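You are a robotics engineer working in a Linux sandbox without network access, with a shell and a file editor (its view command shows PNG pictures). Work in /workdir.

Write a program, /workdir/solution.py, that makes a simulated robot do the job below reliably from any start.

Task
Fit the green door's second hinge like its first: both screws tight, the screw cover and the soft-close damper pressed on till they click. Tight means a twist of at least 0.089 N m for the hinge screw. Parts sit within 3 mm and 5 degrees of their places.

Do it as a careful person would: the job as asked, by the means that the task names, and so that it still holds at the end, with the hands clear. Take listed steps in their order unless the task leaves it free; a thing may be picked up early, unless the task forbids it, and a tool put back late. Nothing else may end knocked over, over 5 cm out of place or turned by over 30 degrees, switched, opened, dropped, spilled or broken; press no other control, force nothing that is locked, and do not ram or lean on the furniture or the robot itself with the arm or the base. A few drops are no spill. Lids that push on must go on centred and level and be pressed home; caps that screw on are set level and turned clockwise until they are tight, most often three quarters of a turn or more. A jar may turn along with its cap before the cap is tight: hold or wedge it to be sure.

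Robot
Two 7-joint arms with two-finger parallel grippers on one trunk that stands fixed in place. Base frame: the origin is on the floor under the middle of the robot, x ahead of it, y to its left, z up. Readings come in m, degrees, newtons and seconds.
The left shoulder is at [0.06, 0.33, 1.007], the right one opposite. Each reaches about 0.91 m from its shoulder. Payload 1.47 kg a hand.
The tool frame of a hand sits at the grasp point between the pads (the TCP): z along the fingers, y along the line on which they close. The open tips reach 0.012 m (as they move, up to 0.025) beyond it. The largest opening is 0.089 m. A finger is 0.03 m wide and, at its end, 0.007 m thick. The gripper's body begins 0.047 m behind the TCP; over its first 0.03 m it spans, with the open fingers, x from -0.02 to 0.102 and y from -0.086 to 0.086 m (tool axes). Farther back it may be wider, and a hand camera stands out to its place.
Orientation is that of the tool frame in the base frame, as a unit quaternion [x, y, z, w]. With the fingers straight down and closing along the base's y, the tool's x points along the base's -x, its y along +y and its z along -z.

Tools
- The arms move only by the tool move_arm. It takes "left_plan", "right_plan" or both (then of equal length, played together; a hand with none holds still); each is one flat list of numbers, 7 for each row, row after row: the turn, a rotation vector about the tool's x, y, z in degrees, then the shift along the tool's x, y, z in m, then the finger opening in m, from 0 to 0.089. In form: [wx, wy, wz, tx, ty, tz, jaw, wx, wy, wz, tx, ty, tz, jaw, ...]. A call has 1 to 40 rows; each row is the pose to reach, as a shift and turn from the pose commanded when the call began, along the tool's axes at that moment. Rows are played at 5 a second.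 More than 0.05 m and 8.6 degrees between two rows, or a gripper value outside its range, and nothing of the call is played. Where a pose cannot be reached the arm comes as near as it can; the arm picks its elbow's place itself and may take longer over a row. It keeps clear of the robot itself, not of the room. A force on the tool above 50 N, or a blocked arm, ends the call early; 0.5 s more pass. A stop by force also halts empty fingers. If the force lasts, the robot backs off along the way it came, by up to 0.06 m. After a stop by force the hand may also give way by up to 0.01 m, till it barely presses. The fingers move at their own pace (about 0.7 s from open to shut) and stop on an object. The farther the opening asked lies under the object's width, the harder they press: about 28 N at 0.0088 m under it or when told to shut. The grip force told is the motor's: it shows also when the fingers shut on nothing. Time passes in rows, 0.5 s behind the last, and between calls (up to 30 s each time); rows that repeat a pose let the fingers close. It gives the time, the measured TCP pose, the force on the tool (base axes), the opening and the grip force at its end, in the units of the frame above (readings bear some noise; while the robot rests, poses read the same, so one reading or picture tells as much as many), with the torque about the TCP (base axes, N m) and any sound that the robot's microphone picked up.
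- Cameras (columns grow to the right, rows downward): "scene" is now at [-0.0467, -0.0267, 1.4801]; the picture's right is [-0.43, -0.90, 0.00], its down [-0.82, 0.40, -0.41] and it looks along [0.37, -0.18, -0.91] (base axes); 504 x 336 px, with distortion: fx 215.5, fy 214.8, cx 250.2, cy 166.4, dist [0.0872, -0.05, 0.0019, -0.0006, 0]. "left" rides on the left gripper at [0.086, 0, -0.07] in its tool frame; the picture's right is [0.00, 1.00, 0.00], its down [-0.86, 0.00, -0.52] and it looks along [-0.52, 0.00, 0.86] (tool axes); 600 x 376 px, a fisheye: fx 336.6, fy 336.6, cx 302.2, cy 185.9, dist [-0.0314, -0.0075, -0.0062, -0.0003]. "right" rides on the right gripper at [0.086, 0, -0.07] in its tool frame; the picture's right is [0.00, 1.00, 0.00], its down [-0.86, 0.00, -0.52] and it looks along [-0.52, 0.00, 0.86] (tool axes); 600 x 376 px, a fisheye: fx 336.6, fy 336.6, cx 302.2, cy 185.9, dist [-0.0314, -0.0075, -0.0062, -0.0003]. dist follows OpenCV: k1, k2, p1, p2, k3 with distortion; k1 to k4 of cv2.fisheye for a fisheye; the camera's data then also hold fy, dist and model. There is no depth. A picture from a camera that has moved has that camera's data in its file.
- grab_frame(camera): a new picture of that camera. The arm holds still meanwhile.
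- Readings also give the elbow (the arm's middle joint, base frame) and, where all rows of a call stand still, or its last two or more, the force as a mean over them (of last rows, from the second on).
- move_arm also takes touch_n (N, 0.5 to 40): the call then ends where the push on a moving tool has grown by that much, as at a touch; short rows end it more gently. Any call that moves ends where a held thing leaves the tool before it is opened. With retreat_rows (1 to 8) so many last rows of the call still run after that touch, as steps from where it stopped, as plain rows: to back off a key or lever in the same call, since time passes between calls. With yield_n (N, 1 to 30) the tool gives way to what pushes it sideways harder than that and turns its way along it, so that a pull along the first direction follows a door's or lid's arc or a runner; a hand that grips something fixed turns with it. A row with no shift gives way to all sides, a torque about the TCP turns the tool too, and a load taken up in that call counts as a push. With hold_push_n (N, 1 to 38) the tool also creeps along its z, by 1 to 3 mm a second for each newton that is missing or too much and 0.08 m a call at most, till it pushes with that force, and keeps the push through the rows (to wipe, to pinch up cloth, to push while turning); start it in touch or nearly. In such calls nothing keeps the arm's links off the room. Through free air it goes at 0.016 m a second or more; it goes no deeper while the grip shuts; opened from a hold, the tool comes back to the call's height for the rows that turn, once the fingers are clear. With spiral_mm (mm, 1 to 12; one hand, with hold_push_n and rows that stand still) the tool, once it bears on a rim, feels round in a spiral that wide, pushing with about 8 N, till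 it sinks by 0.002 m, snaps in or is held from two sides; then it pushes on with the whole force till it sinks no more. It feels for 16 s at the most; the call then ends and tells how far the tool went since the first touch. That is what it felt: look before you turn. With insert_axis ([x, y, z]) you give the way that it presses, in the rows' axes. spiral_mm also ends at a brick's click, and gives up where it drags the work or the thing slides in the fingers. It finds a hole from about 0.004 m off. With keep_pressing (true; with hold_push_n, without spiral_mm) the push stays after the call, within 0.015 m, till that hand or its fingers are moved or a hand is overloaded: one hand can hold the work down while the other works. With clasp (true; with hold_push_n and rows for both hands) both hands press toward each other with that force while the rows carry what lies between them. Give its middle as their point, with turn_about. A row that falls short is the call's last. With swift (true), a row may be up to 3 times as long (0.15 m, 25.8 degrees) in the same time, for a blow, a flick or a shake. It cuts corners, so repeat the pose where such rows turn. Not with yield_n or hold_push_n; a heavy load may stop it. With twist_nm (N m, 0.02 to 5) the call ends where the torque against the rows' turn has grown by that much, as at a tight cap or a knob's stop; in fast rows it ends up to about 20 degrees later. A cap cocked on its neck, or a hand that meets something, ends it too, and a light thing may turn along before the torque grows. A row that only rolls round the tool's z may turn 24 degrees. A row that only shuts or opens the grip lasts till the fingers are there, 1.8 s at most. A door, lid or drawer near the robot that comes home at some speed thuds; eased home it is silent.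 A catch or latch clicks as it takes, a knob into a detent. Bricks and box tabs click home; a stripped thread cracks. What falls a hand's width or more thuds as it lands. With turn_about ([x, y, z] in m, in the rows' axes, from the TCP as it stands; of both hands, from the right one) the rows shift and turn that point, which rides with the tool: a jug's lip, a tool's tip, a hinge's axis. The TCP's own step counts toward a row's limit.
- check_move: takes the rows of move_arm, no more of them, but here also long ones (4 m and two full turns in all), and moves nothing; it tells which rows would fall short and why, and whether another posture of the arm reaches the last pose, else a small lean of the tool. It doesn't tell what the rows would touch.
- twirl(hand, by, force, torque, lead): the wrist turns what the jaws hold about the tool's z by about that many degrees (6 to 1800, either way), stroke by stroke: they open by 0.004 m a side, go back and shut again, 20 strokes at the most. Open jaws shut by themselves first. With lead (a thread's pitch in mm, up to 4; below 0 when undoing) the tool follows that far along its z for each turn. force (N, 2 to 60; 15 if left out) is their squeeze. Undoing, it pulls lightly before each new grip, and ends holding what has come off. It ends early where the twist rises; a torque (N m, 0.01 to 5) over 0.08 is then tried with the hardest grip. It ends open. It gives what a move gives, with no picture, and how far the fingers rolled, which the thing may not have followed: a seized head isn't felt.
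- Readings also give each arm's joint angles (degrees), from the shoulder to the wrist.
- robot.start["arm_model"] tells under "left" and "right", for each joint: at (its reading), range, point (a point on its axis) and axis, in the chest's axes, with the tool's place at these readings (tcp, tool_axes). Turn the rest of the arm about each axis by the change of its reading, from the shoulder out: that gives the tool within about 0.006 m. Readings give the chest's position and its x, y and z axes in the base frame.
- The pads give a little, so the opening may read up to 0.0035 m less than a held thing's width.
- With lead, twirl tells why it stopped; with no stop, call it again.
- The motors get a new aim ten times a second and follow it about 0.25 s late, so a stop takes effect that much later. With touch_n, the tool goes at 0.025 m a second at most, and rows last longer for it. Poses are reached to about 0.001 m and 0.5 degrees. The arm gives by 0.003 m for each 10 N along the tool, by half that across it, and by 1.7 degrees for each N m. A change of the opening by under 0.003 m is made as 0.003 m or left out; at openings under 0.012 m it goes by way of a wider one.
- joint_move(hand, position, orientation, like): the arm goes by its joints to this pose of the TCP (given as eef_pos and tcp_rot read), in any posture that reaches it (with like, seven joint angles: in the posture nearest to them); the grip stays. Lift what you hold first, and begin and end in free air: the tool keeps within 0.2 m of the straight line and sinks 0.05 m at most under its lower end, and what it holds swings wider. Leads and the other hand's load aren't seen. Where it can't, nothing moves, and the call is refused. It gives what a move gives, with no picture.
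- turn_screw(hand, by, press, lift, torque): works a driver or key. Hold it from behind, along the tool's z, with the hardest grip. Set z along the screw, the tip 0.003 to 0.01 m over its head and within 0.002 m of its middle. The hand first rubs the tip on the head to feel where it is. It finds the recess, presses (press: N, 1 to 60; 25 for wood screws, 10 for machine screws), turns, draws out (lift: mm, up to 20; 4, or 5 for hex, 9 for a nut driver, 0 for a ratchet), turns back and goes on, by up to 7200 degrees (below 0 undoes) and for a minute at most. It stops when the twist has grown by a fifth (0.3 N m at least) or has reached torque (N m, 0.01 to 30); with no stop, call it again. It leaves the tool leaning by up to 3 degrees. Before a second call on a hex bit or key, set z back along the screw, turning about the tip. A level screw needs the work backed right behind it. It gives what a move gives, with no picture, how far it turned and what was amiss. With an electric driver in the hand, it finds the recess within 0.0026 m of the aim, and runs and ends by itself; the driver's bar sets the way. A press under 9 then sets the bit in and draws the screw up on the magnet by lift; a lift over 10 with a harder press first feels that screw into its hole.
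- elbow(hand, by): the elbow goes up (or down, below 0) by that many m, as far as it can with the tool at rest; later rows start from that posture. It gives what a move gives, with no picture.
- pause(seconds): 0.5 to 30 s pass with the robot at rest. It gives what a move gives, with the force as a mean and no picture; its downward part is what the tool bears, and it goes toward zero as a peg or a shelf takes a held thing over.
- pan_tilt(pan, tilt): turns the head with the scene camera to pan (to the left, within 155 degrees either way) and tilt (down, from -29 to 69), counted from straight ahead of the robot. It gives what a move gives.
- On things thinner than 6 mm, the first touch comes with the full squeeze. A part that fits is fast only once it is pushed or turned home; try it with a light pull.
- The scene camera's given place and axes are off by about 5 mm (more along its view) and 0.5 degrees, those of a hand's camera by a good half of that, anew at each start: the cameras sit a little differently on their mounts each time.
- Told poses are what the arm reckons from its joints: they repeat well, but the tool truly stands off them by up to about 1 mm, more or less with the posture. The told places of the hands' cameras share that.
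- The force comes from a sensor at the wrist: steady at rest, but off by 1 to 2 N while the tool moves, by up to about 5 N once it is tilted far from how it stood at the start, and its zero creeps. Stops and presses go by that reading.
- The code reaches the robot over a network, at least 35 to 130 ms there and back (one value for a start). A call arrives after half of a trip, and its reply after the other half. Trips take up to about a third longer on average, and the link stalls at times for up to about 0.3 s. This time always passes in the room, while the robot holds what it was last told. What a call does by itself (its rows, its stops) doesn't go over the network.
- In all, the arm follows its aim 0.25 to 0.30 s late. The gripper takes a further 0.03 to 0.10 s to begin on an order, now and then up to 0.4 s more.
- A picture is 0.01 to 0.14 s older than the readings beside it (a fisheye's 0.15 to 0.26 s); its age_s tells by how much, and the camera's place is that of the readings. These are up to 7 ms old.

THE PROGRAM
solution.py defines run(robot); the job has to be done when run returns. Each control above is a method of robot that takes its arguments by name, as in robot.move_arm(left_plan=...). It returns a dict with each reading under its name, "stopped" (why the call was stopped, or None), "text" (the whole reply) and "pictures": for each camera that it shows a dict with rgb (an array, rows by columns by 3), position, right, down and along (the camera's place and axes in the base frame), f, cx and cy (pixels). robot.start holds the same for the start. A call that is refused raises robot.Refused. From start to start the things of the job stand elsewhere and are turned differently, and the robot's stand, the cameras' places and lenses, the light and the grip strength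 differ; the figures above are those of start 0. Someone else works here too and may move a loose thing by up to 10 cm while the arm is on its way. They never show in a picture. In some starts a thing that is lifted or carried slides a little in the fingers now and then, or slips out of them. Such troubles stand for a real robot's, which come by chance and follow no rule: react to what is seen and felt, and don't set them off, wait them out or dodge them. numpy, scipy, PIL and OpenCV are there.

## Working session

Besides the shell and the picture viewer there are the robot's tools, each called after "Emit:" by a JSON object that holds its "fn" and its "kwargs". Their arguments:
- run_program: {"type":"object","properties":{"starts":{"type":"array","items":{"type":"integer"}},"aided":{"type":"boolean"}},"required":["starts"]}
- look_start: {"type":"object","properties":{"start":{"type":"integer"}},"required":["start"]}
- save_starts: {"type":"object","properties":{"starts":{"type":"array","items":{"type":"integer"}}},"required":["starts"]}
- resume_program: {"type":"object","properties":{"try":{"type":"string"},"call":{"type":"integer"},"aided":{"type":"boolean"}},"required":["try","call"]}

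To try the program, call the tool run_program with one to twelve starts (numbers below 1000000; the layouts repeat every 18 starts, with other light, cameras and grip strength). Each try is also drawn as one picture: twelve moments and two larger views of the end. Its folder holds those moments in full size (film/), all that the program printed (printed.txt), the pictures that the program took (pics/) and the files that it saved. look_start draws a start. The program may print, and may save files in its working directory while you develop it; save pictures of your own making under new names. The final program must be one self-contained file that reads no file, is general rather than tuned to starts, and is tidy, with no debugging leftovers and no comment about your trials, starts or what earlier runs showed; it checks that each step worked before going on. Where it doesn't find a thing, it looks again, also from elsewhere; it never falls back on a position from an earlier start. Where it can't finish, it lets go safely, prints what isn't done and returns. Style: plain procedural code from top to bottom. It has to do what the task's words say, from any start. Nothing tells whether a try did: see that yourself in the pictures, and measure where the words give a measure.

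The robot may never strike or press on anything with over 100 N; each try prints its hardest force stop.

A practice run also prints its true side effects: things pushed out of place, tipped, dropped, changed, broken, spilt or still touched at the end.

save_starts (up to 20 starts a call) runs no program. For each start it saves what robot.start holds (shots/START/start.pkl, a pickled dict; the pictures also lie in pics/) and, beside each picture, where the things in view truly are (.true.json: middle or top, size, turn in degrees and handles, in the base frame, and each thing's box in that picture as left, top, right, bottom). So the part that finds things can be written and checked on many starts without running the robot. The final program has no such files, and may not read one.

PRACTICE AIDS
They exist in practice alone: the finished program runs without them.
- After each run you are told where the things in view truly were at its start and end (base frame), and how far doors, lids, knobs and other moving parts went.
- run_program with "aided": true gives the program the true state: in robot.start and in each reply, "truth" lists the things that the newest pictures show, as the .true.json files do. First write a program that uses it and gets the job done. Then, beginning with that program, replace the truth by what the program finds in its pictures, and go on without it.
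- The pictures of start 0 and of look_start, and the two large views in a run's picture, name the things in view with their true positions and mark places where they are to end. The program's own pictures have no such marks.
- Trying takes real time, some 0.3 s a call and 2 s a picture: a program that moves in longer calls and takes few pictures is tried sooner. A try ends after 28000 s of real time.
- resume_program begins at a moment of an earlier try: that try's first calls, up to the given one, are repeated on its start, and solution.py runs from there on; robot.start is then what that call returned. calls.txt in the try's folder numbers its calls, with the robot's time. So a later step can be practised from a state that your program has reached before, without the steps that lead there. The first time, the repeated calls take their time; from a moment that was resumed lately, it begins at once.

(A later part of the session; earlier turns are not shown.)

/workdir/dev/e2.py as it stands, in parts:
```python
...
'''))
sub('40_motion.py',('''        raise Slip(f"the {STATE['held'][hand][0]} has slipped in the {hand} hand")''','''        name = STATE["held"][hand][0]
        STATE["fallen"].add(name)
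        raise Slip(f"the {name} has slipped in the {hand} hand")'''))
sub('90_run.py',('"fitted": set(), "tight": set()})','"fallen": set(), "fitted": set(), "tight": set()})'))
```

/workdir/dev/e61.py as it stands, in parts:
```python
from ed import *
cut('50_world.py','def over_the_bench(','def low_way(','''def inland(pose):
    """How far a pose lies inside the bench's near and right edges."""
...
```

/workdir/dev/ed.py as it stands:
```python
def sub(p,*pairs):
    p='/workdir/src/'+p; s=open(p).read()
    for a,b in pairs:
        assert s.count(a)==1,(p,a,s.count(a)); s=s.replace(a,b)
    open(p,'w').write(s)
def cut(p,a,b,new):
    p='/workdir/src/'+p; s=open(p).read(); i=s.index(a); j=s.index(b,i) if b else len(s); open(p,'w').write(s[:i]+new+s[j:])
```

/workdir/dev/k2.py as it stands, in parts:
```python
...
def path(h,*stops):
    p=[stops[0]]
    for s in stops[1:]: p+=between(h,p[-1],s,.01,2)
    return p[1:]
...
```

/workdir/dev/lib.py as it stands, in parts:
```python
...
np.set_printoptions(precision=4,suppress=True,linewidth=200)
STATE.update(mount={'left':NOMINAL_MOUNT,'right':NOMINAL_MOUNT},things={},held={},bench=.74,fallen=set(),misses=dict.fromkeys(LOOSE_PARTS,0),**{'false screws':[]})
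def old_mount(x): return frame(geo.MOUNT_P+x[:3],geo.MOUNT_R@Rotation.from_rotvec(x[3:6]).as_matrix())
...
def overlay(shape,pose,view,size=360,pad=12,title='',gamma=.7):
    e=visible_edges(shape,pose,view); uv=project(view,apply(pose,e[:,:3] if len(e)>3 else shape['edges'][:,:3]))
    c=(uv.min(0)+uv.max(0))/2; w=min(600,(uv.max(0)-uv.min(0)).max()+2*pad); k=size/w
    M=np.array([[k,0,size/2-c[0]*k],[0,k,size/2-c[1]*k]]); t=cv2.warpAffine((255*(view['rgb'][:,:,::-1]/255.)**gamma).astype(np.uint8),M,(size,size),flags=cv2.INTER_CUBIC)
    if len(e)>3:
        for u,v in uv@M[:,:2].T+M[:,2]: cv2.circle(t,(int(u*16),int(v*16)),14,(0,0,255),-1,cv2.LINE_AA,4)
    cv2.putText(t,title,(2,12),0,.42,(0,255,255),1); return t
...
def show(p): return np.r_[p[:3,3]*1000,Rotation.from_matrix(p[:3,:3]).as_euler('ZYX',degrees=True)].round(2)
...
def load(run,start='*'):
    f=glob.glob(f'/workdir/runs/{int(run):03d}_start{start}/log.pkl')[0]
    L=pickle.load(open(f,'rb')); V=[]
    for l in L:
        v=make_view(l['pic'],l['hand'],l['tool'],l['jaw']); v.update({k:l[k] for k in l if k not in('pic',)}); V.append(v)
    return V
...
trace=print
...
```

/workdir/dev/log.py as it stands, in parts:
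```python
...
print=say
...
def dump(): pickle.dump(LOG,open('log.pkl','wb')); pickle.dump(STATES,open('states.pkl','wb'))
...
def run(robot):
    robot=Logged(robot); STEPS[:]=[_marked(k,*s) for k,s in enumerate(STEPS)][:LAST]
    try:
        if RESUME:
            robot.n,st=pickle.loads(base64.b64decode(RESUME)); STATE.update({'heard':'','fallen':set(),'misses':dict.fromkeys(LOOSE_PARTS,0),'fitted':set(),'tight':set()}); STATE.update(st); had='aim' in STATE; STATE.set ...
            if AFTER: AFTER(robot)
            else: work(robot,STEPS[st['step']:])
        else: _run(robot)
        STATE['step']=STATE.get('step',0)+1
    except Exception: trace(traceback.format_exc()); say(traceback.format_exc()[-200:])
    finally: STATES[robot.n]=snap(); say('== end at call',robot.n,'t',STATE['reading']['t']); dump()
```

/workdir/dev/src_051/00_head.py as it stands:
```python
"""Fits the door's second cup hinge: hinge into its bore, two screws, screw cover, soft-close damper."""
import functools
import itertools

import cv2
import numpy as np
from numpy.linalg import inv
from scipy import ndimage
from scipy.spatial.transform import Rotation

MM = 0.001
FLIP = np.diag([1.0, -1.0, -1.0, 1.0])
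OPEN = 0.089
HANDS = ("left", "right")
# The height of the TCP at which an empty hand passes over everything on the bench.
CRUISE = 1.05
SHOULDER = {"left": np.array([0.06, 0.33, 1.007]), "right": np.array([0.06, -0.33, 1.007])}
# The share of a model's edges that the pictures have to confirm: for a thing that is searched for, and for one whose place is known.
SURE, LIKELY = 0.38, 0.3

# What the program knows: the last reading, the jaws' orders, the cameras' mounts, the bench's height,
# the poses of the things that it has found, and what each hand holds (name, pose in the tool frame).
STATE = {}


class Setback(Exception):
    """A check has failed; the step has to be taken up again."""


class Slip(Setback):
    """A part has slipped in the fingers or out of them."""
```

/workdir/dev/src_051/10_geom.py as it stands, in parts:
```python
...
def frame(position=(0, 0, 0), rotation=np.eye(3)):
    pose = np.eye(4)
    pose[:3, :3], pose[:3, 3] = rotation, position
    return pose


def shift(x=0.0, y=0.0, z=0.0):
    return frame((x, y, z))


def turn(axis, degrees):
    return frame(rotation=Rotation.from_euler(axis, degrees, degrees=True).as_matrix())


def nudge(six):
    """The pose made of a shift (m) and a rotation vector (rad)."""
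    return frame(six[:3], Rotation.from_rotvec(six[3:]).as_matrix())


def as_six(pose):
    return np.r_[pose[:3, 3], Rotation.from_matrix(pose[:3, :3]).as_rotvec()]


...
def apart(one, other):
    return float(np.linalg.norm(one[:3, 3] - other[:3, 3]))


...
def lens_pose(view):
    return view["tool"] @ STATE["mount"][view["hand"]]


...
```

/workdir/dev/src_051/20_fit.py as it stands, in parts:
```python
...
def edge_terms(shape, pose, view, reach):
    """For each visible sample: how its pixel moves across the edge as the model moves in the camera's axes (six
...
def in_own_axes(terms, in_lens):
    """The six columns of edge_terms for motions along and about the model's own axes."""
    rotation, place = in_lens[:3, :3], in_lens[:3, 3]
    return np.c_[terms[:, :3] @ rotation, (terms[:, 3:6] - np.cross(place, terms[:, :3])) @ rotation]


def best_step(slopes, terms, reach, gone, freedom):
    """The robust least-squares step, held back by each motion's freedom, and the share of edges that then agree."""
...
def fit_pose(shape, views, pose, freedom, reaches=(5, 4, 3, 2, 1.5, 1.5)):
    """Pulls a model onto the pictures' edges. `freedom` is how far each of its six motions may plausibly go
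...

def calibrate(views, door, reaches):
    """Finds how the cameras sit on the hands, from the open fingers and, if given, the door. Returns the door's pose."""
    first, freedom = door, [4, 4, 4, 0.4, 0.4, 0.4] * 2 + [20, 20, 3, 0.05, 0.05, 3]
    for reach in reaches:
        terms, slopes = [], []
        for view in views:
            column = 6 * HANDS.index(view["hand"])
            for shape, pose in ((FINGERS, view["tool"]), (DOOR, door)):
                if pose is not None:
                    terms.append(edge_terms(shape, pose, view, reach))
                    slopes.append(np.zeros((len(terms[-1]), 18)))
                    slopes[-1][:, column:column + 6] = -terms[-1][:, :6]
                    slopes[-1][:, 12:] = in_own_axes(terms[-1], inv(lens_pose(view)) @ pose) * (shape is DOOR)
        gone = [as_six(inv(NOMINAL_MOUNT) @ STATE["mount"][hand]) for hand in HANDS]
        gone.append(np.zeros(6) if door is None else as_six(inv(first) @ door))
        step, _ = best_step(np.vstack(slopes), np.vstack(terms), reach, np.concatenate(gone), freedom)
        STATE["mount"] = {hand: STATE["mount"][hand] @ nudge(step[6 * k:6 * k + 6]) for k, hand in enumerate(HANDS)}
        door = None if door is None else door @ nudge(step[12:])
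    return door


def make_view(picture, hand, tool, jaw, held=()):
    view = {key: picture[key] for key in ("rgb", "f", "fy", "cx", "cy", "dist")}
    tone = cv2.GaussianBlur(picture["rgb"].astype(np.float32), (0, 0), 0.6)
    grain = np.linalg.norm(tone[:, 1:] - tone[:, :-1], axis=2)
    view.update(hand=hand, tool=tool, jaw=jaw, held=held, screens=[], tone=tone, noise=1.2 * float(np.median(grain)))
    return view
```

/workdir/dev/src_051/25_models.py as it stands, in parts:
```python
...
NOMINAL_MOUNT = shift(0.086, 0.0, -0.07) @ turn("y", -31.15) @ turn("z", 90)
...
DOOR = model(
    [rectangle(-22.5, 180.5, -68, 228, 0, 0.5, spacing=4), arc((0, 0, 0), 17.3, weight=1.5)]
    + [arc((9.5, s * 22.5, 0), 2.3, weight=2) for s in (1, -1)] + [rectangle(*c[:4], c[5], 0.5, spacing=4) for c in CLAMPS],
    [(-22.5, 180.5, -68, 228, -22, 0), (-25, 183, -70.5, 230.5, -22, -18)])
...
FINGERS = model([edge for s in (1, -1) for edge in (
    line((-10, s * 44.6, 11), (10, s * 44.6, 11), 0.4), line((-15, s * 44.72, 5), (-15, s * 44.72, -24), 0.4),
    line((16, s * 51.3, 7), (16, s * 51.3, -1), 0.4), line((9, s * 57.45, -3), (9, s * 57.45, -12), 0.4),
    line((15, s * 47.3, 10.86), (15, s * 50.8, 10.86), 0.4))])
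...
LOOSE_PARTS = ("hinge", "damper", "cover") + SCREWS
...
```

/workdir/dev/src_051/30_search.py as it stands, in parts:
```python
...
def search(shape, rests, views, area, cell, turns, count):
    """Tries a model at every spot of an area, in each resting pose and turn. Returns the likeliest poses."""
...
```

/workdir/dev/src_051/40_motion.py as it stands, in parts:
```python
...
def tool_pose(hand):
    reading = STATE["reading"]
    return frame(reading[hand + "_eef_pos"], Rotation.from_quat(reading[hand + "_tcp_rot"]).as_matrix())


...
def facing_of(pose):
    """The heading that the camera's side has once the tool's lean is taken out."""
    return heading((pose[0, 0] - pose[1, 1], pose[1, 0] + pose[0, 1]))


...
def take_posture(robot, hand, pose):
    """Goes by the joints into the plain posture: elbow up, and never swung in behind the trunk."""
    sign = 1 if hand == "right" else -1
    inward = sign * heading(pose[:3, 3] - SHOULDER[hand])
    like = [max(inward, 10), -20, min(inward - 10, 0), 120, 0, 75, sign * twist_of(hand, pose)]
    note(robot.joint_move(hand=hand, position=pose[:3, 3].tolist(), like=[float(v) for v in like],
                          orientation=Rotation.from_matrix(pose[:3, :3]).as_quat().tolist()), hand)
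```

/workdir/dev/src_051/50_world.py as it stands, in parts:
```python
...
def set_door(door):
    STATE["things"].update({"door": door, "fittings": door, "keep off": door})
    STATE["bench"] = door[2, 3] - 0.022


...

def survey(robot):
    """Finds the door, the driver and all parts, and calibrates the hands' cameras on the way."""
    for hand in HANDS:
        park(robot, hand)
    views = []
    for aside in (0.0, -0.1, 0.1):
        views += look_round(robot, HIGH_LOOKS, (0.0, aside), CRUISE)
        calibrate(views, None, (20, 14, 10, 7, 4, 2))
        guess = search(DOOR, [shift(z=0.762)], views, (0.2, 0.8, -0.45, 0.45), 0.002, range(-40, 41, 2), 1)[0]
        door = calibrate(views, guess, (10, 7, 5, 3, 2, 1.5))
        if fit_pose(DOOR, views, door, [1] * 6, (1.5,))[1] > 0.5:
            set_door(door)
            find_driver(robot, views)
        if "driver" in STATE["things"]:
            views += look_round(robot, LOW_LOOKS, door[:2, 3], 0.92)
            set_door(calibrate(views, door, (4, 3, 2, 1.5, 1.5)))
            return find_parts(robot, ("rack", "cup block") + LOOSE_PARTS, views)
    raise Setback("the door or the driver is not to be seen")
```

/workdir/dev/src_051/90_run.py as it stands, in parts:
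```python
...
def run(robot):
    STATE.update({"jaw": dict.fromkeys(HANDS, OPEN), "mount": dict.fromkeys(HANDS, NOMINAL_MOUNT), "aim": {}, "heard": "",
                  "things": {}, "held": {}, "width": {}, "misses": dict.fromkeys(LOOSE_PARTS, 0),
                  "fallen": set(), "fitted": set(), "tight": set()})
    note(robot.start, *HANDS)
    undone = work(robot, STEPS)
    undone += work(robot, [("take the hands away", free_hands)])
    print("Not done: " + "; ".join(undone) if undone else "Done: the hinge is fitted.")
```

```bash
cd /workdir/dev && mkdir -p cache && cat > h8.py <<'E'
from lib import *
import sys,re,os,multiprocessing as mp
ds=sorted(glob.glob('/workdir/runs/04[0356]_start*')+glob.glob('/workdir/runs/051_start*'))
def get(d):
    run,s=re.search(r'(\d+)_start(\d+)',d).groups(); f='cache/%s_%s.pkl'%(run,s)
    if not os.path.exists(f):
        L=pickle.load(open(d+'/log.pkl','rb'))[:12]; S=pickle.load(open(d+'/states.pkl','rb')); st=S[max(S)]
        pickle.dump(([{k:l[k] for k in('pic','hand','tool','jaw')} for l in L],st['things']['door'],st['mount']),open(f,'wb'))
    L,door,m=pickle.load(open(f,'rb'))
    return run+'_'+s,[make_view(l['pic'],l['hand'],l['tool'],l['jaw']) for l in L],door,m
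def rate(V,door):
    o=[]
    for h in HANDS:
        vs=[v for v in V if v['hand']==h]; E=[];F=[];D=[]
        for v in vs:
            f2,_=fit_pose(FINGERS,[v],v['tool'],[3,3,3,1,1,1],(8,6,4,3,2,1.5)); E.append(apart(f2,v['tool'])*1000); F.append(fit_pose(FINGERS,[v],v['tool'],[1e-3]*6,(1.5,))[1])
            D.append(apart(fit_pose(DOOR,[v],door,[3,3,.2,.05,.05,1])[0],door)*1000)
        o.append((np.mean(F),np.median(E),np.mean(D)))
    return o
def A(V,door,m):
    STATE['mount']=dict(m); return door
def B(V,door,m):
    STATE['mount']=dict(m); return calibrate(V,door,(8,8,6,6,4,4,3,3,2,2,1.5,1.5))
def C(V,door,m):
    STATE['mount']=dict(m); return calibrate(V,door,(12,10,8,8,6,6,5,5,4,4,3,3,2,2,1.5,1.5))
def one(a):
    d,fn=a; name,V,door,m=get(d); STATE['things']={}
    door=globals()[fn](V,door,m); return name,rate(V,door),show(door)[:4],[show(inv(NOMINAL_MOUNT)@STATE['mount'][h]) for h in HANDS]
def test(*fns):
    for fn in fns:
        with mp.Pool(2) as P: R=P.map(one,[(d,fn) for d in ds])
        a=np.array([r[1] for r in R]); D=np.array([r[2] for r in R]); D[:,:2]=(D[:,:2]-[415,-55]+25)%50-25; D[:,2]-=762
        print(fn,'f',a[...,0].mean(0).round(3),'min',a[...,0].min(0).round(2),'e>.5:',(a[...,1]>.5).sum(0),'e max',a[...,1].max(0).round(2),'d',a[...,2].mean(0).round(2),a[...,2].max(0).round(2),'door mean',D.mean(0).round(2),'sd',D.std(0).round(2),'max',np.abs(D).max(0).round(2))
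        print('   ',[(r[0],np.round(r[1],2)[:,1].tolist()) for r in R if max(r[1][0][1],r[1][1][1])>.5][:8]); pickle.dump(R,open('cache/res_%s.pkl'%fn,'wb'))
if __name__=='__main__': test(*sys.argv[1:])
E
time OMP_NUM_THREADS=1 OPENBLAS_NUM_THREADS=1 python3 h8.py A B C
```

```text
A f [0.725 0.741] min [0.53 0.63] e>.5: [11  2] e max [2.95 1.53] d [0.32 0.44] [0.85 1.4 ] door mean [-0.48 -0.12 -0.16 -0.02] sd [0.26 0.42 0.54 0.09] max [1.13 1.14 1.2  0.29]
    [('040_16', [1.63, 0.08]), ('043_27', [2.95, 0.08]), ('045_20', [0.58, 0.24]), ('045_31', [1.23, 0.07]), ('045_32', [0.59, 0.08]), ('046_22', [1.3, 0.14]), ('046_31', [0.6, 0.12]), ('046_36', [1.36, 0.09])]
B f [0.712 0.746] min [0.51 0.64] e>.5: [14  1] e max [2.84 1.34] d [0.35 0.39] [0.94 1.07] door mean [-0.48 -0.13 -0.16 -0.02] sd [0.26 0.38 0.55 0.1 ] max [1.   1.26 1.94 0.52]
    [('040_16', [0.82, 0.09]), ('043_12', [0.67, 0.08]), ('043_27', [2.84, 0.09]), ('043_30', [0.59, 0.09]), ('045_20', [0.55, 0.13]), ('045_25', [1.19, 0.05]), ('045_31', [1.12, 0.05]), ('046_22', [1.75, 0.07])]
C f [0.712 0.746] min [0.51 0.64] e>.5: [14  1] e max [2.83 1.34] d [0.34 0.39] [0.93 1.07] door mean [-0.48 -0.13 -0.17 -0.02] sd [0.26 0.38 0.55 0.1 ] max [1.   1.26 1.96 0.52]
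    [('040_16', [0.83, 0.09]), ('043_12', [0.67, 0.08]), ('043_27', [2.83, 0.08]), ('043_30', [0.59, 0.09]), ('045_20', [0.56, 0.13]), ('045_25', [1.17, 0.05]), ('045_31', [1.11, 0.05]), ('046_22', [1.75, 0.07])]
real	1m17.912s
user	1m55.133s
sys	0m3.366s
```

```bash
cd /workdir/dev && cat > h9.py <<'E'
from h8 import *
T=[]
for d in ('043_start27','046_start22','045_start31','040_start16'):
    name,V,door,m=get('/workdir/runs/'+d); STATE['things']={}; STATE['mount']=dict(m)
    print(name,show(inv(NOMINAL_MOUNT)@m['left']).round(1))
    vs=[v for v in V if v['hand']=='left']
    for v in vs:
        f2,s2=fit_pose(FINGERS,[v],v['tool'],[3,3,3,1,1,1],(8,6,4,3,2,1.5)); print('   ',round(v['jaw'],4),round(fit_pose(FINGERS,[v],v['tool'],[1e-3]*6,(1.5,))[1],2),round(s2,2),show(inv(v['tool'])@f2).round(1))
    T.append(np.hstack([overlay(FINGERS,x['tool'],x,600,pad=20)[200:420] for x in vs[1:3]]))
cv2.imwrite('/workdir/view/a.png',np.vstack(T))
E
python3 h9.py | sed -E 's/ +/ /g'
```

```text
043_27 [-3.2 -1.2 0.9 0.1 -0. 0. ]
 0.0888 0.42 0.67 [ 0.1 0. 3. 0. -0. 0. ]
 0.0888 0.58 0.81 [-0. 0.1 3. 0.1 -0.1 0. ]
 0.0888 0.56 0.87 [ 0. 0.1 2.9 0.1 -0.1 -0. ]
 0.0888 0.58 0.85 [-0. 0.1 3. 0.1 -0.1 0. ]
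046_22 [ 0.1 1.2 -1.8 -0.4 0. -0.2]
 0.0889 0.49 0.66 [-0. -0.1 -1.3 -0.1 0.1 0.1]
 0.0889 0.68 0.83 [-0. -0.2 -0.9 -0.2 0.1 0.2]
 0.0889 0.61 0.88 [-0. -0. -1.3 -0. 0.1 0.1]
 0.0889 0.6 0.82 [-0. -0. -1.3 -0. 0.1 0.1]
045_31 [-0.9 1.2 -2.6 -0.2 0.3 0.2]
 0.0888 0.47 0.64 [-0. -0.2 -1.2 -0.1 0.1 0.1]
 0.0888 0.68 0.84 [-0.1 -0.2 -0.9 -0.3 -0. 0.2]
 0.0888 0.6 0.86 [-0. -0.1 -1.2 -0.1 0. 0. ]
 0.0888 0.61 0.82 [-0. -0.1 -1.3 -0.1 0. 0.1]
040_16 [ 2.6 0.7 -5.8 -0. 0.1 -0.1]
 0.0887 0.36 0.52 [-0.4 -0.3 -1.2 -0.1 0. 0.1]
 0.0887 0.57 0.86 [-0. -0.1 -1.7 -0.1 -0. 0.1]
 0.0887 0.61 0.9 [-0. -0. -1.6 -0.1 -0.1 0. ]
 0.0887 0.61 0.81 [-0.1 -0. -1.6 -0. -0. 0.1]
```

View /workdir/view/a.png

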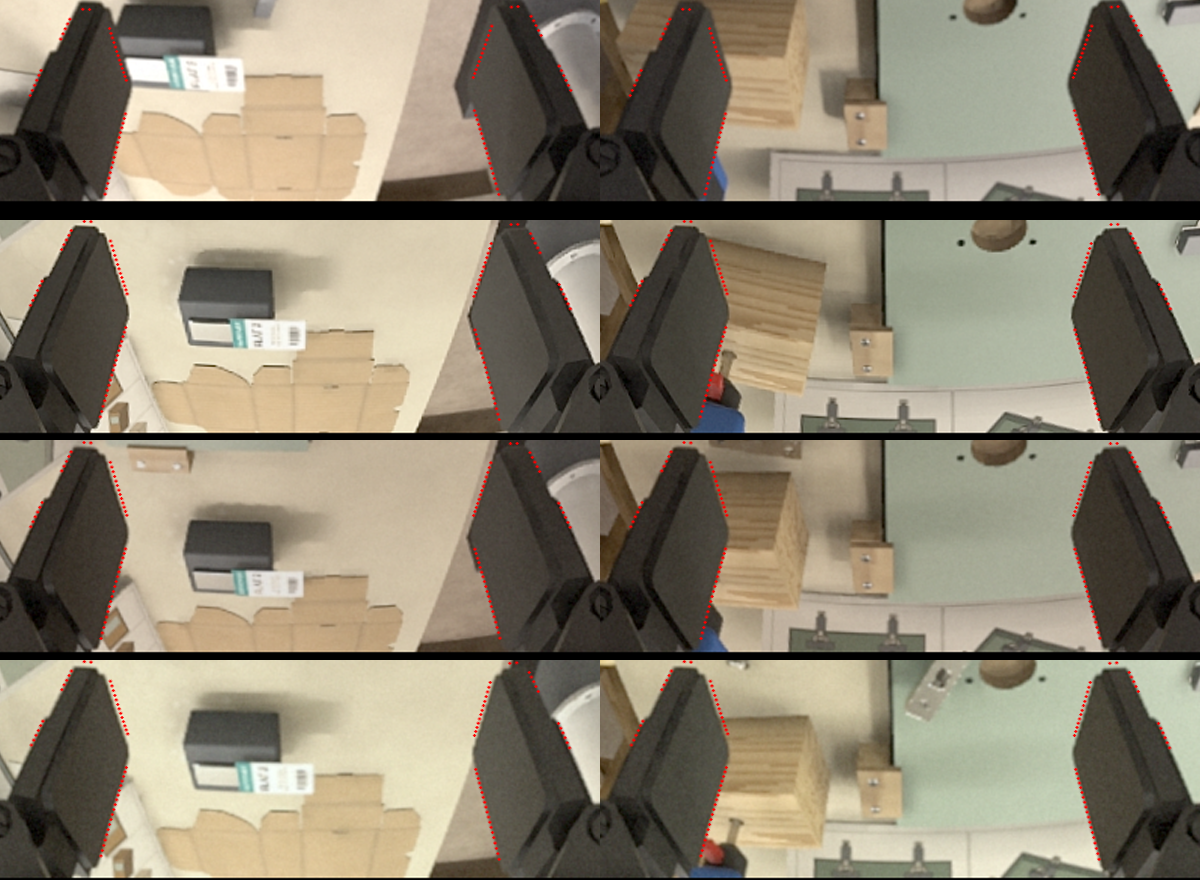

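```bash
cd /workdir/dev && cat > h10.py <<'E'
import h8
from h8 import *
def cal2(views, door, reaches,W):
    first, freedom = door, [4, 4, 4, 0.4, 0.4, 0.4] * 2 + [20, 20, 3, 0.05, 0.05, 3]
    for reach in reaches:
        terms, slopes = [], []
        for view in views:
            column = 6 * HANDS.index(view["hand"])
            for shape, pose in ((FINGERS, view["tool"]), (DOOR, door)):
                if pose is not None:
                    terms.append(edge_terms(shape, pose, view, reach))
                    if shape is FINGERS: terms[-1][:,8]*=W
                    slopes.append(np.zeros((len(terms[-1]), 18)))
                    slopes[-1][:, column:column + 6] = -terms[-1][:, :6]
                    slopes[-1][:, 12:] = in_own_axes(terms[-1], inv(lens_pose(view)) @ pose) * (shape is DOOR)
        gone = [as_six(inv(NOMINAL_MOUNT) @ STATE["mount"][hand]) for hand in HANDS]
        gone.append(np.zeros(6) if door is None else as_six(inv(first) @ door))
        step, _ = best_step(np.vstack(slopes), np.vstack(terms), reach, np.concatenate(gone), freedom)
        STATE["mount"] = {hand: STATE["mount"][hand] @ nudge(step[6 * k:6 * k + 6]) for k, hand in enumerate(HANDS)}
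        door = None if door is None else door @ nudge(step[12:])
    return door
def chain(W):
    def f(V,door,m):
        STATE['mount']=dict.fromkeys(HANDS,NOMINAL_MOUNT)
        cal2(V[:5],None,(20, 14, 10, 7, 4, 2),W)
        g=shift(*(door[:2,3]+[.001,-.001]),.762)@turn('z',.7)
        d=cal2(V[:5],g,(10, 7, 5, 3, 2, 1.5),W)
        return cal2(V,d,(4,3,2,1.5,1.5),W)
    return f
for W in (1,4,10,25): setattr(h8,'W%d'%W,chain(W))
if __name__=='__main__':
    mp.set_start_method('fork'); test(*sys.argv[1:])
E
time OMP_NUM_THREADS=1 OPENBLAS_NUM_THREADS=1 python3 h10.py W1 W4 W10 W25
```

```text
W1 f [0.712 0.746] min [0.51 0.64] e>.5: [14  1] e max [2.85 1.35] d [0.35 0.39] [0.93 1.07] door mean [-0.48 -0.13 -0.16 -0.02] sd [0.26 0.38 0.55 0.1 ] max [1.   1.25 1.95 0.52]
    [('040_16', [0.77, 0.09]), ('043_12', [0.67, 0.09]), ('043_27', [2.85, 0.09]), ('043_30', [0.59, 0.09]), ('045_20', [0.58, 0.13]), ('045_25', [1.18, 0.05]), ('045_31', [1.11, 0.05]), ('046_22', [1.71, 0.07])]
W4 f [0.746 0.735] min [0.47 0.36] e>.5: [2 3] e max [0.83 1.22] d [0.45 0.44] [1.8  1.13] door mean [-0.5  -0.09 -0.16 -0.02] sd [0.26 0.44 0.54 0.1 ] max [1.01 1.26 1.37 0.51]
    [('040_11', [0.83, 0.07]), ('043_12', [0.58, 0.08]), ('045_25', [0.05, 0.89]), ('051_55', [0.08, 0.83]), ('051_67', [0.11, 1.22])]
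W10 f [0.745 0.735] min [0.37 0.36] e>.5: [2 3] e max [1.53 0.88] d [0.6  0.44] [3.6  1.15] door mean [-0.6  -0.06 -0.13 -0.  ] sd [0.43 0.46 0.59 0.07] max [3.   1.26 1.38 0.22]
    [('040_14', [1.53, 0.05]), ('043_11', [0.7, 0.05]), ('045_25', [0.04, 0.88]), ('051_55', [0.05, 0.67]), ('051_65', [0.11, 0.55])]
W25 f [0.748 0.731] min [0.44 0.36] e>.5: [3 3] e max [1.09 0.89] d [0.76 0.49] [3.2  2.38] door mean [-0.71 -0.12 -0.16  0.03] sd [0.73 0.5  0.87 0.23] max [5.18 1.82 4.72 1.74]
    [('040_11', [0.67, 0.04]), ('043_11', [0.69, 0.05]), ('045_25', [0.04, 0.89]), ('051_55', [0.06, 0.63]), ('051_67', [1.09, 0.06]), ('051_70', [0.08, 0.67])]
real	1m36.894s
user	2m19.675s
sys	0m3.227s
```

```bash
cd /workdir/dev && cat > h11.py <<'E'
import h8
from h8 import *
from h10 import cal2
def cal3(views, door, reaches, sway=(.6,.6,.6,.08,.08,.08),W=1):
    n=len(views); first, freedom = door, [4, 4, 4, 0.4, 0.4, 0.4] * 2 + [20, 20, 3, 0.05, 0.05, 3]+list(sway)*n
    off=[np.eye(4)]*n
    for reach in reaches:
        terms, slopes = [], []
        for k,view in enumerate(views):
            column = 6 * HANDS.index(view["hand"])
            for shape, pose in ((FINGERS, view["tool"]), (DOOR, door@off[k])):
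                    terms.append(edge_terms(shape, pose, view, reach))
                    if shape is FINGERS: terms[-1][:,8]*=W
                    slopes.append(np.zeros((len(terms[-1]), 18+6*n)))
                    slopes[-1][:, column:column + 6] = -terms[-1][:, :6]
                    slopes[-1][:, 12:18] = slopes[-1][:,18+6*k:24+6*k] = in_own_axes(terms[-1], inv(lens_pose(view)) @ pose) * (shape is DOOR)
        gone = [as_six(inv(NOMINAL_MOUNT) @ STATE["mount"][hand]) for hand in HANDS]
        gone.append(as_six(inv(first) @ door)); gone+=[as_six(o) for o in off]
        step, _ = best_step(np.vstack(slopes), np.vstack(terms), reach, np.concatenate(gone), freedom)
        STATE["mount"] = {hand: STATE["mount"][hand] @ nudge(step[6 * k:6 * k + 6]) for k, hand in enumerate(HANDS)}
        door = door @ nudge(step[12:18]); off=[o@nudge(step[18+6*k:24+6*k]) for k,o in enumerate(off)]
    return door
def chain(last):
    def f(V,door,m):
        STATE['mount']=dict.fromkeys(HANDS,NOMINAL_MOUNT)
        cal2(V[:5],None,(20, 14, 10, 7, 4, 2),1)
        g=shift(*(door[:2,3]+[.001,-.001]),.762)@turn('z',.7)
        d=cal2(V[:5],g,(10, 7, 5, 3, 2, 1.5),1)
        return last(V,d)
    return f
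R=(8,6,4,3,2,1.5,1.5)
h8.V1=chain(lambda V,d:cal2(V,d,R,5)); h8.V2=chain(lambda V,d:cal2(V,d,R,12)); h8.V3=chain(lambda V,d:cal3(V,d,R)); h8.V4=chain(lambda V,d:cal3(V,d,R,(.5,.5,.5,.03,.03,.03),2))
if __name__=='__main__':
    mp.set_start_method('fork'); test(*sys.argv[1:])
E
time OMP_NUM_THREADS=1 OPENBLAS_NUM_THREADS=1 python3 h11.py V1 V2 V3 V4
```

```text
V1 f [0.752 0.751] min [0.42 0.67] e>.5: [3 1] e max [1.45 0.53] d [0.47 0.4 ] [2.02 0.79] door mean [-0.54 -0.1  -0.19 -0.01] sd [0.32 0.43 0.53 0.07] max [1.76 1.35 1.37 0.2 ]
    [('040_11', [1.45, 0.06]), ('043_12', [0.57, 0.09]), ('046_11', [1.14, 0.06]), ('051_67', [0.09, 0.53])]
V2 f [0.759 0.754] min [0.47 0.7 ] e>.5: [0 0] e max [0.43 0.1 ] d [0.57 0.41] [3.68 0.81] door mean [-0.6  -0.11 -0.17 -0.  ] sd [0.43 0.41 0.56 0.06] max [3.03 1.27 1.37 0.2 ]
    []
V3 f [0.762 0.749] min [0.62 0.64] e>.5: [2 1] e max [0.72 0.96] d [0.44 0.43] [1.15 0.86] door mean [-0.51 -0.15 -0.26 -0.02] sd [0.24 0.37 0.46 0.08] max [1.05 1.02 1.22 0.35]
    [('043_12', [0.5, 0.08]), ('051_67', [0.72, 0.96])]
V4 f [0.765 0.751] min [0.62 0.65] e>.5: [0 1] e max [0.5  0.86] d [0.44 0.43] [1.14 0.86] door mean [-0.52 -0.14 -0.24 -0.02] sd [0.25 0.38 0.47 0.07] max [1.02 1.08 1.22 0.34]
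    [('051_67', [0.5, 0.86])]
real	1m44.889s
user	2m42.367s
sys	0m3.392s
```

```bash
cd /workdir/dev && cat > h12.py <<'E'
from h11 import *
name,V,door,m=get('/workdir/runs/051_start67'); STATE['things']={}
for fn in ('V2','V4'):
    d=getattr(h8,fn)(V,door,m); print(fn,show(d)[:4],*[h[0]+str(show(inv(NOMINAL_MOUNT)@STATE['mount'][h]).round(2)) for h in HANDS])
    for v in V:
        p,s=fit_pose(DOOR,[v],d,[3,3,3,.3,.3,1]); f2,fs2=fit_pose(FINGERS,[v],v['tool'],[3,3,3,1,1,1],(8,6,4,3,2,1.5))
        print(' ',v['hand'][0],'f%d z%.2f'%(facing_of(v['tool']),v['tool'][2,3]),'door',round(s,2),show(inv(d)@p).round(1),'fing',round(fs2,2),show(inv(v['tool'])@f2).round(1))
print(V[9]['f'],V[9]['cx'],V[9]['cy'],V[9]['dist'])
cv2.imwrite('/workdir/view/a.png',np.hstack([overlay(DOOR,d,V[k],640)[100:540] for k in (8,9)]))
E
python3 h12.py | sed -E 's/ +/ /g'
```

```text
V2 [411.97 -5.95 760.87 0.2 ] l[-1.34 1.54 1.44 -0.23 -0.13 1.11] r[-2.4 0.08 -3.34 -0.22 0.1 -0.21]
 l f0 z1.05 door 0.76 [ 7.7 -0. 0.2 -0.1 -0. -0. ] fing 0.64 [ 0. -0. -0. 0. 0.2 -0. ]
 l f-90 z1.05 door 0.7 [ 4. -3.8 -1.5 -0.3 0. -0.2] fing 0.8 [ 0. -0. 0.1 0. 0.2 0. ]
 r f0 z1.05 door 0.79 [-0.7 1.2 -1.3 -0. -0. -0. ] fing 0.74 [-0. 0. -0. 0. 0. -0.]
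 r f90 z1.05 door 0.79 [ 0.6 -0.1 -1.5 -0. -0. -0. ] fing 0.73 [ 0. -0. -0. -0. 0. -0.1]
 r f154 z1.05 door 0.78 [-0.3 0.3 -1. -0. -0. 0. ] fing 0.76 [ 0. 0. -0. 0.1 0. -0. ]
 r f149 z1.05 door 0.72 [ 0.2 0.2 -0.9 -0.1 -0. -0. ] fing 0.79 [-0. 0. -0.1 0. -0. -0. ]
 r f90 z1.05 door 0.7 [-0.2 -0.1 -0.9 0. 0. 0. ] fing 0.75 [-0. -0. 0. 0. -0. -0.]
 r f0 z1.05 door 0.74 [-1.1 0.8 -1.6 -0. 0. -0. ] fing 0.73 [-0. -0. 0. -0. 0. -0.1]
 r f154 z0.92 door 0.83 [ 1.6 -0. -1.8 0.1 0. -0. ] fing 0.83 [-0. 0. -0. -0. -0. -0.]
 r f179 z0.92 door 0.74 [ 1.2 -0.4 -1.7 -0.2 -0.1 -0.1] fing 0.9 [-0. 0. -0. 0.1 -0. -0. ]
 l f-179 z0.92 door 0.75 [ 0.9 0.7 -0.9 -0.2 0.1 0. ] fing 0.83 [ 0. 0.1 -0. 0. 0.2 -0. ]
 l f-164 z0.92 door 0.76 [ 1.3 -0.7 -0.8 -0. 0.3 0. ] fing 0.83 [-0. 0. -0. 0.1 0.2 0. ]
V4 [413.98 -6.08 760.94 -0.34] l[-0.77 -0.13 2.4 0.07 -0.24 0.29] r[-1.37 0.44 -4.07 0.26 -0.11 -0.25]
 l f0 z1.05 door 0.78 [ 0.7 -0.3 -0. 0. -0. -0. ] fing 0.66 [ 0.1 0.1 0.4 0.2 0. -0.2]
 l f-90 z1.05 door 0.74 [ 1.4 -0.1 0.5 -0.1 -0. -0. ] fing 0.81 [ 0. 0.1 0.6 0.2 0. -0.1]
 r f0 z1.05 door 0.79 [-0.7 0.8 -1.3 -0. -0. -0. ] fing 0.7 [-0.1 -0.1 0.6 -0.2 -0. 0.2]
 r f90 z1.05 door 0.78 [-0.2 -0.4 -0.9 -0. -0. -0. ] fing 0.73 [ 0. 0.2 -0.8 0.3 0. -0.3]
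 r f154 z1.05 door 0.77 [-0.2 0.3 -0. -0. -0. 0. ] fing 0.75 [ 0. 0.2 -0.9 0.3 0. -0.2]
 r f149 z1.05 door 0.72 [ 0.1 0.6 -0.1 -0. -0. -0. ] fing 0.79 [-0. 0.3 -0.9 0.3 0. -0.2]
 r f90 z1.05 door 0.7 [-0.6 0.3 -0.6 0. 0. 0. ] fing 0.75 [ 0. 0.2 -0.8 0.3 -0. -0.2]
 r f0 z1.05 door 0.74 [-1.7 0.8 -1.4 -0.1 0. -0.1] fing 0.72 [-0. 0.2 -0.8 0.2 0. -0.3]
 r f154 z0.92 door 0.83 [ 1.4 -0.3 -1.2 0.1 0. -0. ] fing 0.83 [-0. 0.2 -0.8 0.2 -0. -0.3]
 r f179 z0.92 door 0.74 [-1.3 -0.9 -1.3 -0.1 -0.1 -0. ] fing 0.89 [-0. 0.3 -0.9 0.4 -0.1 -0.2]
 l f-179 z0.92 door 0.77 [1.1 0.5 0.8 0. 0. 0. ] fing 0.84 [ 0. 0.2 0.5 0.2 0.1 -0.2]
 l f-164 z0.92 door 0.77 [-0.3 0.3 -0.1 0. 0.1 0.1] fing 0.84 [-0. 0.2 0.5 0.3 0. -0.1]
336.6 302.2 185.9 [-0.0314 -0.0075 -0.0062 -0.0003]
```

View /workdir/view/a.png

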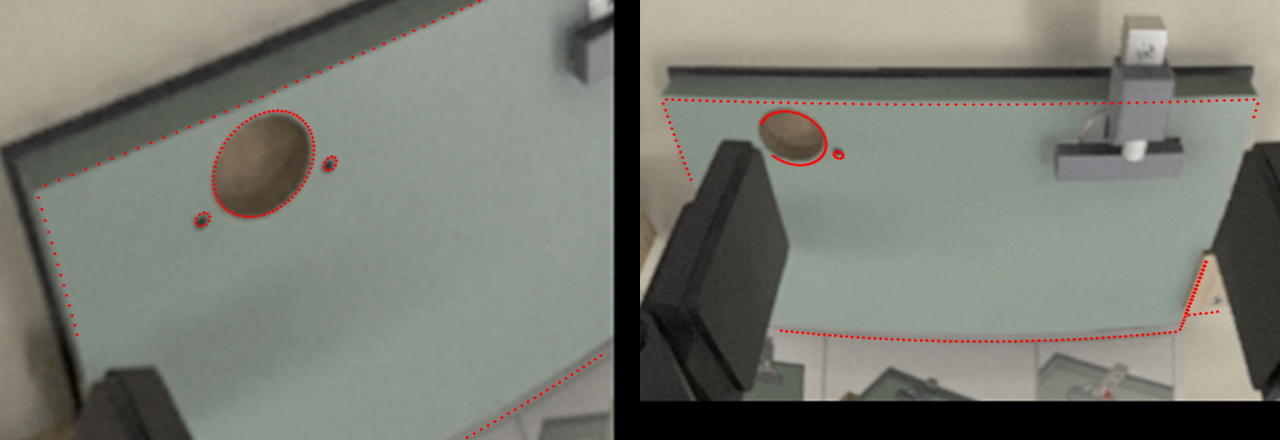

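```bash
cd /workdir/dev && cat > h13.py <<'E'
import h8
from h8 import *
def cal1(hand, views, door, reaches, W=1, sway=None):
    views=[v for v in views if v['hand']==hand]; n=len(views) if sway else 0
    first, freedom = door, [4, 4, 4, 0.4, 0.4, 0.4] + [20, 20, 3, 0.05, 0.05, 3]+list(sway or ())*n
    off=[np.eye(4)]*len(views)
    for reach in reaches:
        terms, slopes = [], []
        for k,view in enumerate(views):
            for shape, pose in ((FINGERS, view["tool"]),)+(((DOOR, door@off[k]),) if door is not None else ()):
                    terms.append(edge_terms(shape, pose, view, reach))
                    if shape is FINGERS: terms[-1][:,8]*=W
                    slopes.append(np.zeros((len(terms[-1]), 12+6*n)))
                    slopes[-1][:, :6] = -terms[-1][:, :6]
                    slopes[-1][:, 6:12] = in_own_axes(terms[-1], inv(lens_pose(view)) @ pose) * (shape is DOOR)
                    if n: slopes[-1][:,12+6*k:18+6*k] =slopes[-1][:, 6:12]
        gone = [as_six(inv(NOMINAL_MOUNT) @ STATE["mount"][hand]), np.zeros(6) if door is None else as_six(inv(first) @ door)]+[as_six(o) for o in off[:n]]
        step, _ = best_step(np.vstack(slopes), np.vstack(terms), reach, np.concatenate(gone), freedom)
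        STATE["mount"] = {**STATE['mount'],hand: STATE["mount"][hand] @ nudge(step[:6])}
        if door is not None: door = door @ nudge(step[6:12])
        if n: off=[o@nudge(step[12+6*k:18+6*k]) for k,o in enumerate(off)]
    return door
def chain(W,sway=None,R=(8,6,4,3,2,1.5,1.5),W1=1):
    def f(V,door,m):
        STATE['mount']=dict.fromkeys(HANDS,NOMINAL_MOUNT); D={}
        for h in HANDS:
            cal1(h,V[:5],None,(20, 14, 10, 7, 4, 2))
            g=shift(*(door[:2,3]+[.001,-.001]),.762)@turn('z',.7)
            d=cal1(h,V[:5],g,(10, 7, 5, 3, 2, 1.5),W1)
            D[h]=cal1(h,V,d,R,W,sway)
        return D
    return f
FN=dict(P1=chain(1),P3=chain(3),P3s=chain(3,(.4,.4,.4,.03,.03,.03)),P1s=chain(1,(.4,.4,.4,.03,.03,.03)),P6=chain(6))
def one(a):
    d,fn=a; name,V,door,m=get(d); STATE['things']={}
    D=FN[fn](V,door,m); return name,[rate(V,D[h])[k] for k,h in enumerate(HANDS)],[show(D[h])[:4] for h in HANDS],[show(inv(NOMINAL_MOUNT)@STATE['mount'][h]) for h in HANDS]
if __name__=='__main__':
    for fn in sys.argv[1:]:
        with mp.Pool(2) as P: R=P.map(one,[(d,fn) for d in ds])
        a=np.array([r[1] for r in R]); D=np.array([r[2] for r in R]); D[...,:2]=(D[...,:2]-[415,-55]+25)%50-25; D[...,2]-=762; M=np.array([r[3] for r in R])
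        print(fn,'f',a[...,0].mean(0).round(3),'min',a[...,0].min(0).round(2),'e>.5:',(a[...,1]>.5).sum(0),'e max',a[...,1].max(0).round(2),'d',a[...,2].mean(0).round(2),a[...,2].max(0).round(2))
        for k in (0,1): print('    door mean',D[:,k].mean(0).round(2),'sd',D[:,k].std(0).round(2),'max',np.abs(D[:,k]).max(0).round(2),'mount mean',M[:,k].mean(0).round(2),'sd',M[:,k].std(0).round(2))
        print('   ',[(r[0],np.round(r[1],2)[:,1].tolist()) for r in R if max(r[1][0][1],r[1][1][1])>.5][:8]); pickle.dump(R,open('cache/res_%s.pkl'%fn,'wb'))
E
time OMP_NUM_THREADS=1 OPENBLAS_NUM_THREADS=1 python3 h13.py P1 P3 P6 P1s P3s | sed -E 's/ +/ /g'
```

```text
P1 f [0.767 0.751] min [0.65 0.7 ] e>.5: [0 0] e max [0.16 0.1 ] d [0.19 0.33] [0.44 0.73]
 door mean [-0.37 -0.19 -0.43 -0. ] sd [0.45 0.43 0.61 0.1 ] max [1.47 1.07 1.85 0.25] mount mean [ 0.07 0.12 -0.27 0.01 0.11 -0.01] sd [1.96 1.75 3.43 0.18 0.16 0.16]
 door mean [-0.55 -0.13 -0.12 -0.01] sd [0.52 0.43 0.59 0.07] max [2.91 1.34 1.9 0.21] mount mean [ 0.1 0.18 -0.67 -0.01 0.06 -0.08] sd [1.9 1.79 3.42 0.18 0.19 0.16]
 []
P3 f [0.769 0.747] min [0.65 0.38] e>.5: [0 1] e max [0.15 0.71] d [0.2 0.34] [0.44 0.73]
 door mean [-0.38 -0.2 -0.44 -0.01] sd [0.44 0.42 0.62 0.09] max [1.51 1.05 1.88 0.24] mount mean [ 0.08 0.12 -0.27 0.01 0.11 -0.01] sd [1.96 1.76 3.44 0.18 0.15 0.16]
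 door mean [-0.58 -0.13 -0.06 0. ] sd [0.53 0.43 0.66 0.07] max [3. 1.32 2.31 0.2 ] mount mean [ 0.04 0.13 -0.74 -0.02 0.07 -0.09] sd [1.93 1.75 3.26 0.17 0.19 0.19]
 [('051_55', [0.05, 0.71])]
P6 f [0.77 0.748] min [0.66 0.38] e>.5: [0 1] e max [0.15 0.71] d [0.21 0.34] [0.44 0.74]
 door mean [-0.4 -0.22 -0.44 -0.01] sd [0.44 0.41 0.61 0.09] max [1.53 1.02 1.9 0.24] mount mean [ 0.09 0.12 -0.28 0.02 0.1 -0.01] sd [1.95 1.76 3.44 0.17 0.15 0.16]
 door mean [-0.6 -0.13 -0.05 0.01] sd [0.53 0.42 0.66 0.07] max [3.09 1.32 2.28 0.23] mount mean [ 0.03 0.13 -0.74 -0.03 0.08 -0.09] sd [1.93 1.75 3.26 0.17 0.19 0.19]
 [('051_55', [0.05, 0.71])]
P1s f [0.771 0.754] min [0.65 0.7 ] e>.5: [0 0] e max [0.15 0.1 ] d [0.24 0.36] [0.54 0.82]
 door mean [-0.46 -0.21 -0.34 -0.03] sd [0.44 0.38 0.55 0.08] max [1.58 0.91 1.71 0.25] mount mean [ 0.12 0.12 -0.28 0.03 0.1 -0.01] sd [1.94 1.76 3.43 0.16 0.15 0.15]
 door mean [-0.58 -0.11 -0.22 0. ] sd [0.51 0.38 0.58 0.06] max [2.88 1.2 2.07 0.15] mount mean [ 0.1 0.2 -0.68 -0.02 0.06 -0.07] sd [1.9 1.79 3.42 0.16 0.18 0.16]
 []
P3s f [0.772 0.748] min [0.65 0.38] e>.5: [0 1] e max [0.15 0.7 ] d [0.26 0.37] [0.54 0.83]
 door mean [-0.48 -0.22 -0.34 -0.04] sd [0.44 0.37 0.54 0.08] max [1.62 0.94 1.69 0.3 ] mount mean [ 0.13 0.12 -0.28 0.04 0.09 -0.01] sd [1.94 1.76 3.43 0.16 0.14 0.15]
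 door mean [-0.62 -0.11 -0.14 0.02] sd [0.53 0.38 0.73 0.07] max [3.04 1.18 3.19 0.21] mount mean [ 0.03 0.15 -0.75 -0.03 0.07 -0.09] sd [1.93 1.75 3.26 0.16 0.19 0.19]
 [('051_55', [0.05, 0.7])]
real	2m48.899s
user	4m22.835s
sys	0m3.829s
```

```bash
cd /workdir/dev && cat > e62.py <<'E'
from ed import *
cut('20_fit.py','def calibrate(','def make_view(','''def fit_mount(hand, views, door, reaches):
    """Finds how a hand's camera sits on it, from the open fingers and, if given, the door.
    Returns the door's pose as this arm reckons it."""
    first, freedom = door, [4, 4, 4, 0.4, 0.4, 0.4, 20, 20, 3, 0.05, 0.05, 3]
    for reach in reaches:
        terms, slopes = [], []
        for view in [view for view in views if view["hand"] == hand]:
            for shape, pose in ((FINGERS, view["tool"]), (DOOR, door)):
                if pose is not None:
                    terms.append(edge_terms(shape, pose, view, reach))
                    slopes.append(np.c_[-terms[-1][:, :6], in_own_axes(terms[-1], inv(lens_pose(view)) @ pose) * (shape is DOOR)])
        gone = np.r_[as_six(inv(NOMINAL_MOUNT) @ STATE["mount"][hand]), np.zeros(6) if door is None else as_six(inv(first) @ door)]
        step, _ = best_step(np.vstack(slopes), np.vstack(terms), reach, gone, freedom)
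        STATE["mount"][hand] = STATE["mount"][hand] @ nudge(step[:6])
        door = None if door is None else door @ nudge(step[6:])
    return door


def calibrate(views, door, reaches):
    """Fits both cameras' mounts. Returns the door's pose midway between where the two arms see it, and each arm's offset to that."""
    seen = {hand: fit_mount(hand, views, door, reaches) for hand in HANDS}
    door = seen["left"] @ nudge(as_six(inv(seen["left"]) @ seen["right"]) / 2)
    return door, {hand: (door - seen[hand])[:3, 3] for hand in HANDS}


''')
sub('50_world.py',('''        calibrate(views, None, (20, 14, 10, 7, 4, 2))
''','''        for hand in HANDS:
            fit_mount(hand, views, None, (20, 14, 10, 7, 4, 2))
'''),
("door = calibrate(views, guess, (10, 7, 5, 3, 2, 1.5))","door = calibrate(views, guess, (10, 7, 5, 3, 2, 1.5))[0]"),
("""        if fit_pose(DOOR, views, door, [1] * 6, (1.5,))[1] > 0.5:
""","""        if all(fit_pose(DOOR, [view for view in views if view["hand"] == hand], door, [2] * 6, (4, 2, 1.5))[1] > 0.5 for hand in HANDS):
"""),
('''            set_door(calibrate(views, door, (4, 3, 2, 1.5, 1.5)))
''','''            door, offsets = calibrate(views, door, (8, 6, 4, 3, 2, 1.5, 1.5))
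            set_door(door)
            align_arms(views, offsets)
'''),
('''def survey(robot):''','''def align_arms(views, offsets):
    """Each arm reckons its place with an error of its own. From here on, and in these views, that is made up for."""
    trace("offsets", offsets)
    for hand, offset in offsets.items():
        STATE["offset"][hand] = STATE["offset"][hand] + offset
        STATE["aim"][hand] = shift(*offset) @ STATE["aim"][hand]
    for view in views:
        view["tool"] = shift(*offsets[view["hand"]]) @ view["tool"]


def survey(robot):'''))
sub('40_motion.py',('''    return frame(reading[hand + "_eef_pos"], Rot''','''    return frame(reading[hand + "_eef_pos"] + STATE["offset"][hand], Rot'''),
('position=pose[:3, 3].tolist()','position=(pose[:3, 3] - STATE["offset"][hand]).tolist()'))
sub('90_run.py',('''"mount": dict.fromkeys(HANDS, NOMINAL_MOUNT), "aim": {}, "heard": "",
                  "things": {}, "held": {}, "width": {}, "misses": dict.fromkeys(LOOSE_PARTS, 0),
                  "fallen": set(), "fitted": set(), "tight": set()})''','''"mount": dict.fromkeys(HANDS, NOMINAL_MOUNT),
                  "offset": dict.fromkeys(HANDS, np.zeros(3)), "aim": {}, "heard": "", "things": {}, "held": {}, "width": {},
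                  "misses": dict.fromkeys(LOOSE_PARTS, 0), "fallen": set(), "fitted": set(), "tight": set()})'''))
sub('00_head.py',("the cameras' mounts, the bench's height,\n# the poses","the cameras' mounts, the arms' offsets, the bench's height,\n# the poses"))
E
python3 e62.py; sed -i "s/STATE.update({'heard':'',/STATE.update({'offset':dict.fromkeys(HANDS,np.zeros(3)),'heard':'',/" log.py; sed -i "s/^STATE.update(mount=/STATE.update(offset=dict.fromkeys(HANDS,np.zeros(3)),mount=/" lib.py
cat > h14.py <<'E'
from h8 import *
def one(d):
    name,V,door,m=get(d); STATE['things']={}; STATE['mount']=dict.fromkeys(HANDS,NOMINAL_MOUNT); STATE['aim']=dict.fromkeys(HANDS,np.eye(4))
    views=V[:5]
    for hand in HANDS: fit_mount(hand, views, None, (20, 14, 10, 7, 4, 2))
    guess = search(DOOR, [shift(z=0.762)], views, (0.2, 0.8, -0.45, 0.45), 0.002, range(-40, 41, 2), 1)[0]
    d1,o1 = calibrate(views, guess, (10, 7, 5, 3, 2, 1.5))
    sh=[fit_pose(DOOR, [view for view in views if view["hand"] == hand], d1, [2] * 6, (4, 2, 1.5))[1] for hand in HANDS]; old=fit_pose(DOOR, views, d1, [1] * 6, (1.5,))[1]
    set_door(d1); views=views+V[8:12]
    d2,o=calibrate(views, d1, (8, 6, 4, 3, 2, 1.5, 1.5)); set_door(d2); globals()['trace']=None
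    for v in V: v['tool']=shift(*o[v['hand']])@v['tool']
    return name,rate(V,d2),show(d2)[:4],o['left']*1000,o1['left']*1000,sh+[old],show(d1)[:4]-show(d2)[:4]
with mp.Pool(2) as P: R=P.map(one,ds)
a=np.array([r[1] for r in R]); D=np.array([r[2] for r in R]); D[:,:2]=(D[:,:2]-[415,-55]+25)%50-25; D[:,2]-=762
print('f',a[...,0].mean(0).round(3),'min',a[...,0].min(0).round(2),'e max',a[...,1].max(0).round(2),'d',a[...,2].mean(0).round(2),a[...,2].max(0).round(2),'door',D.mean(0).round(2),D.std(0).round(2),np.abs(D).max(0).round(2))
for k in (3,4,6): x=np.array([r[k] for r in R]); print(x.std(0).round(2),np.abs(x).max(0).round(2))
print('shares min',np.array([r[5] for r in R]).min(0))
E
time OMP_NUM_THREADS=1 OPENBLAS_NUM_THREADS=1 python3 h14.py; cd ..
```

```text
f [0.767 0.75 ] min [0.65 0.7 ] e max [0.16 0.11] d [0.19 0.37] [0.43 0.76] door [-0.47 -0.14 -0.28  0.  ] [0.24 0.33 0.36 0.07] [1.03 0.78 1.17 0.15]
[0.41 0.33 0.51] [1.71 0.89 1.69]
[0.47 0.36 0.57] [1.19 1.13 1.5 ]
[0.33 0.27 0.37 0.09] [1.58 0.74 0.88 0.3 ]
shares min [0.6701 0.698  0.5737]
real	0m37.008s
user	0m59.819s
sys	0m0.929s
```

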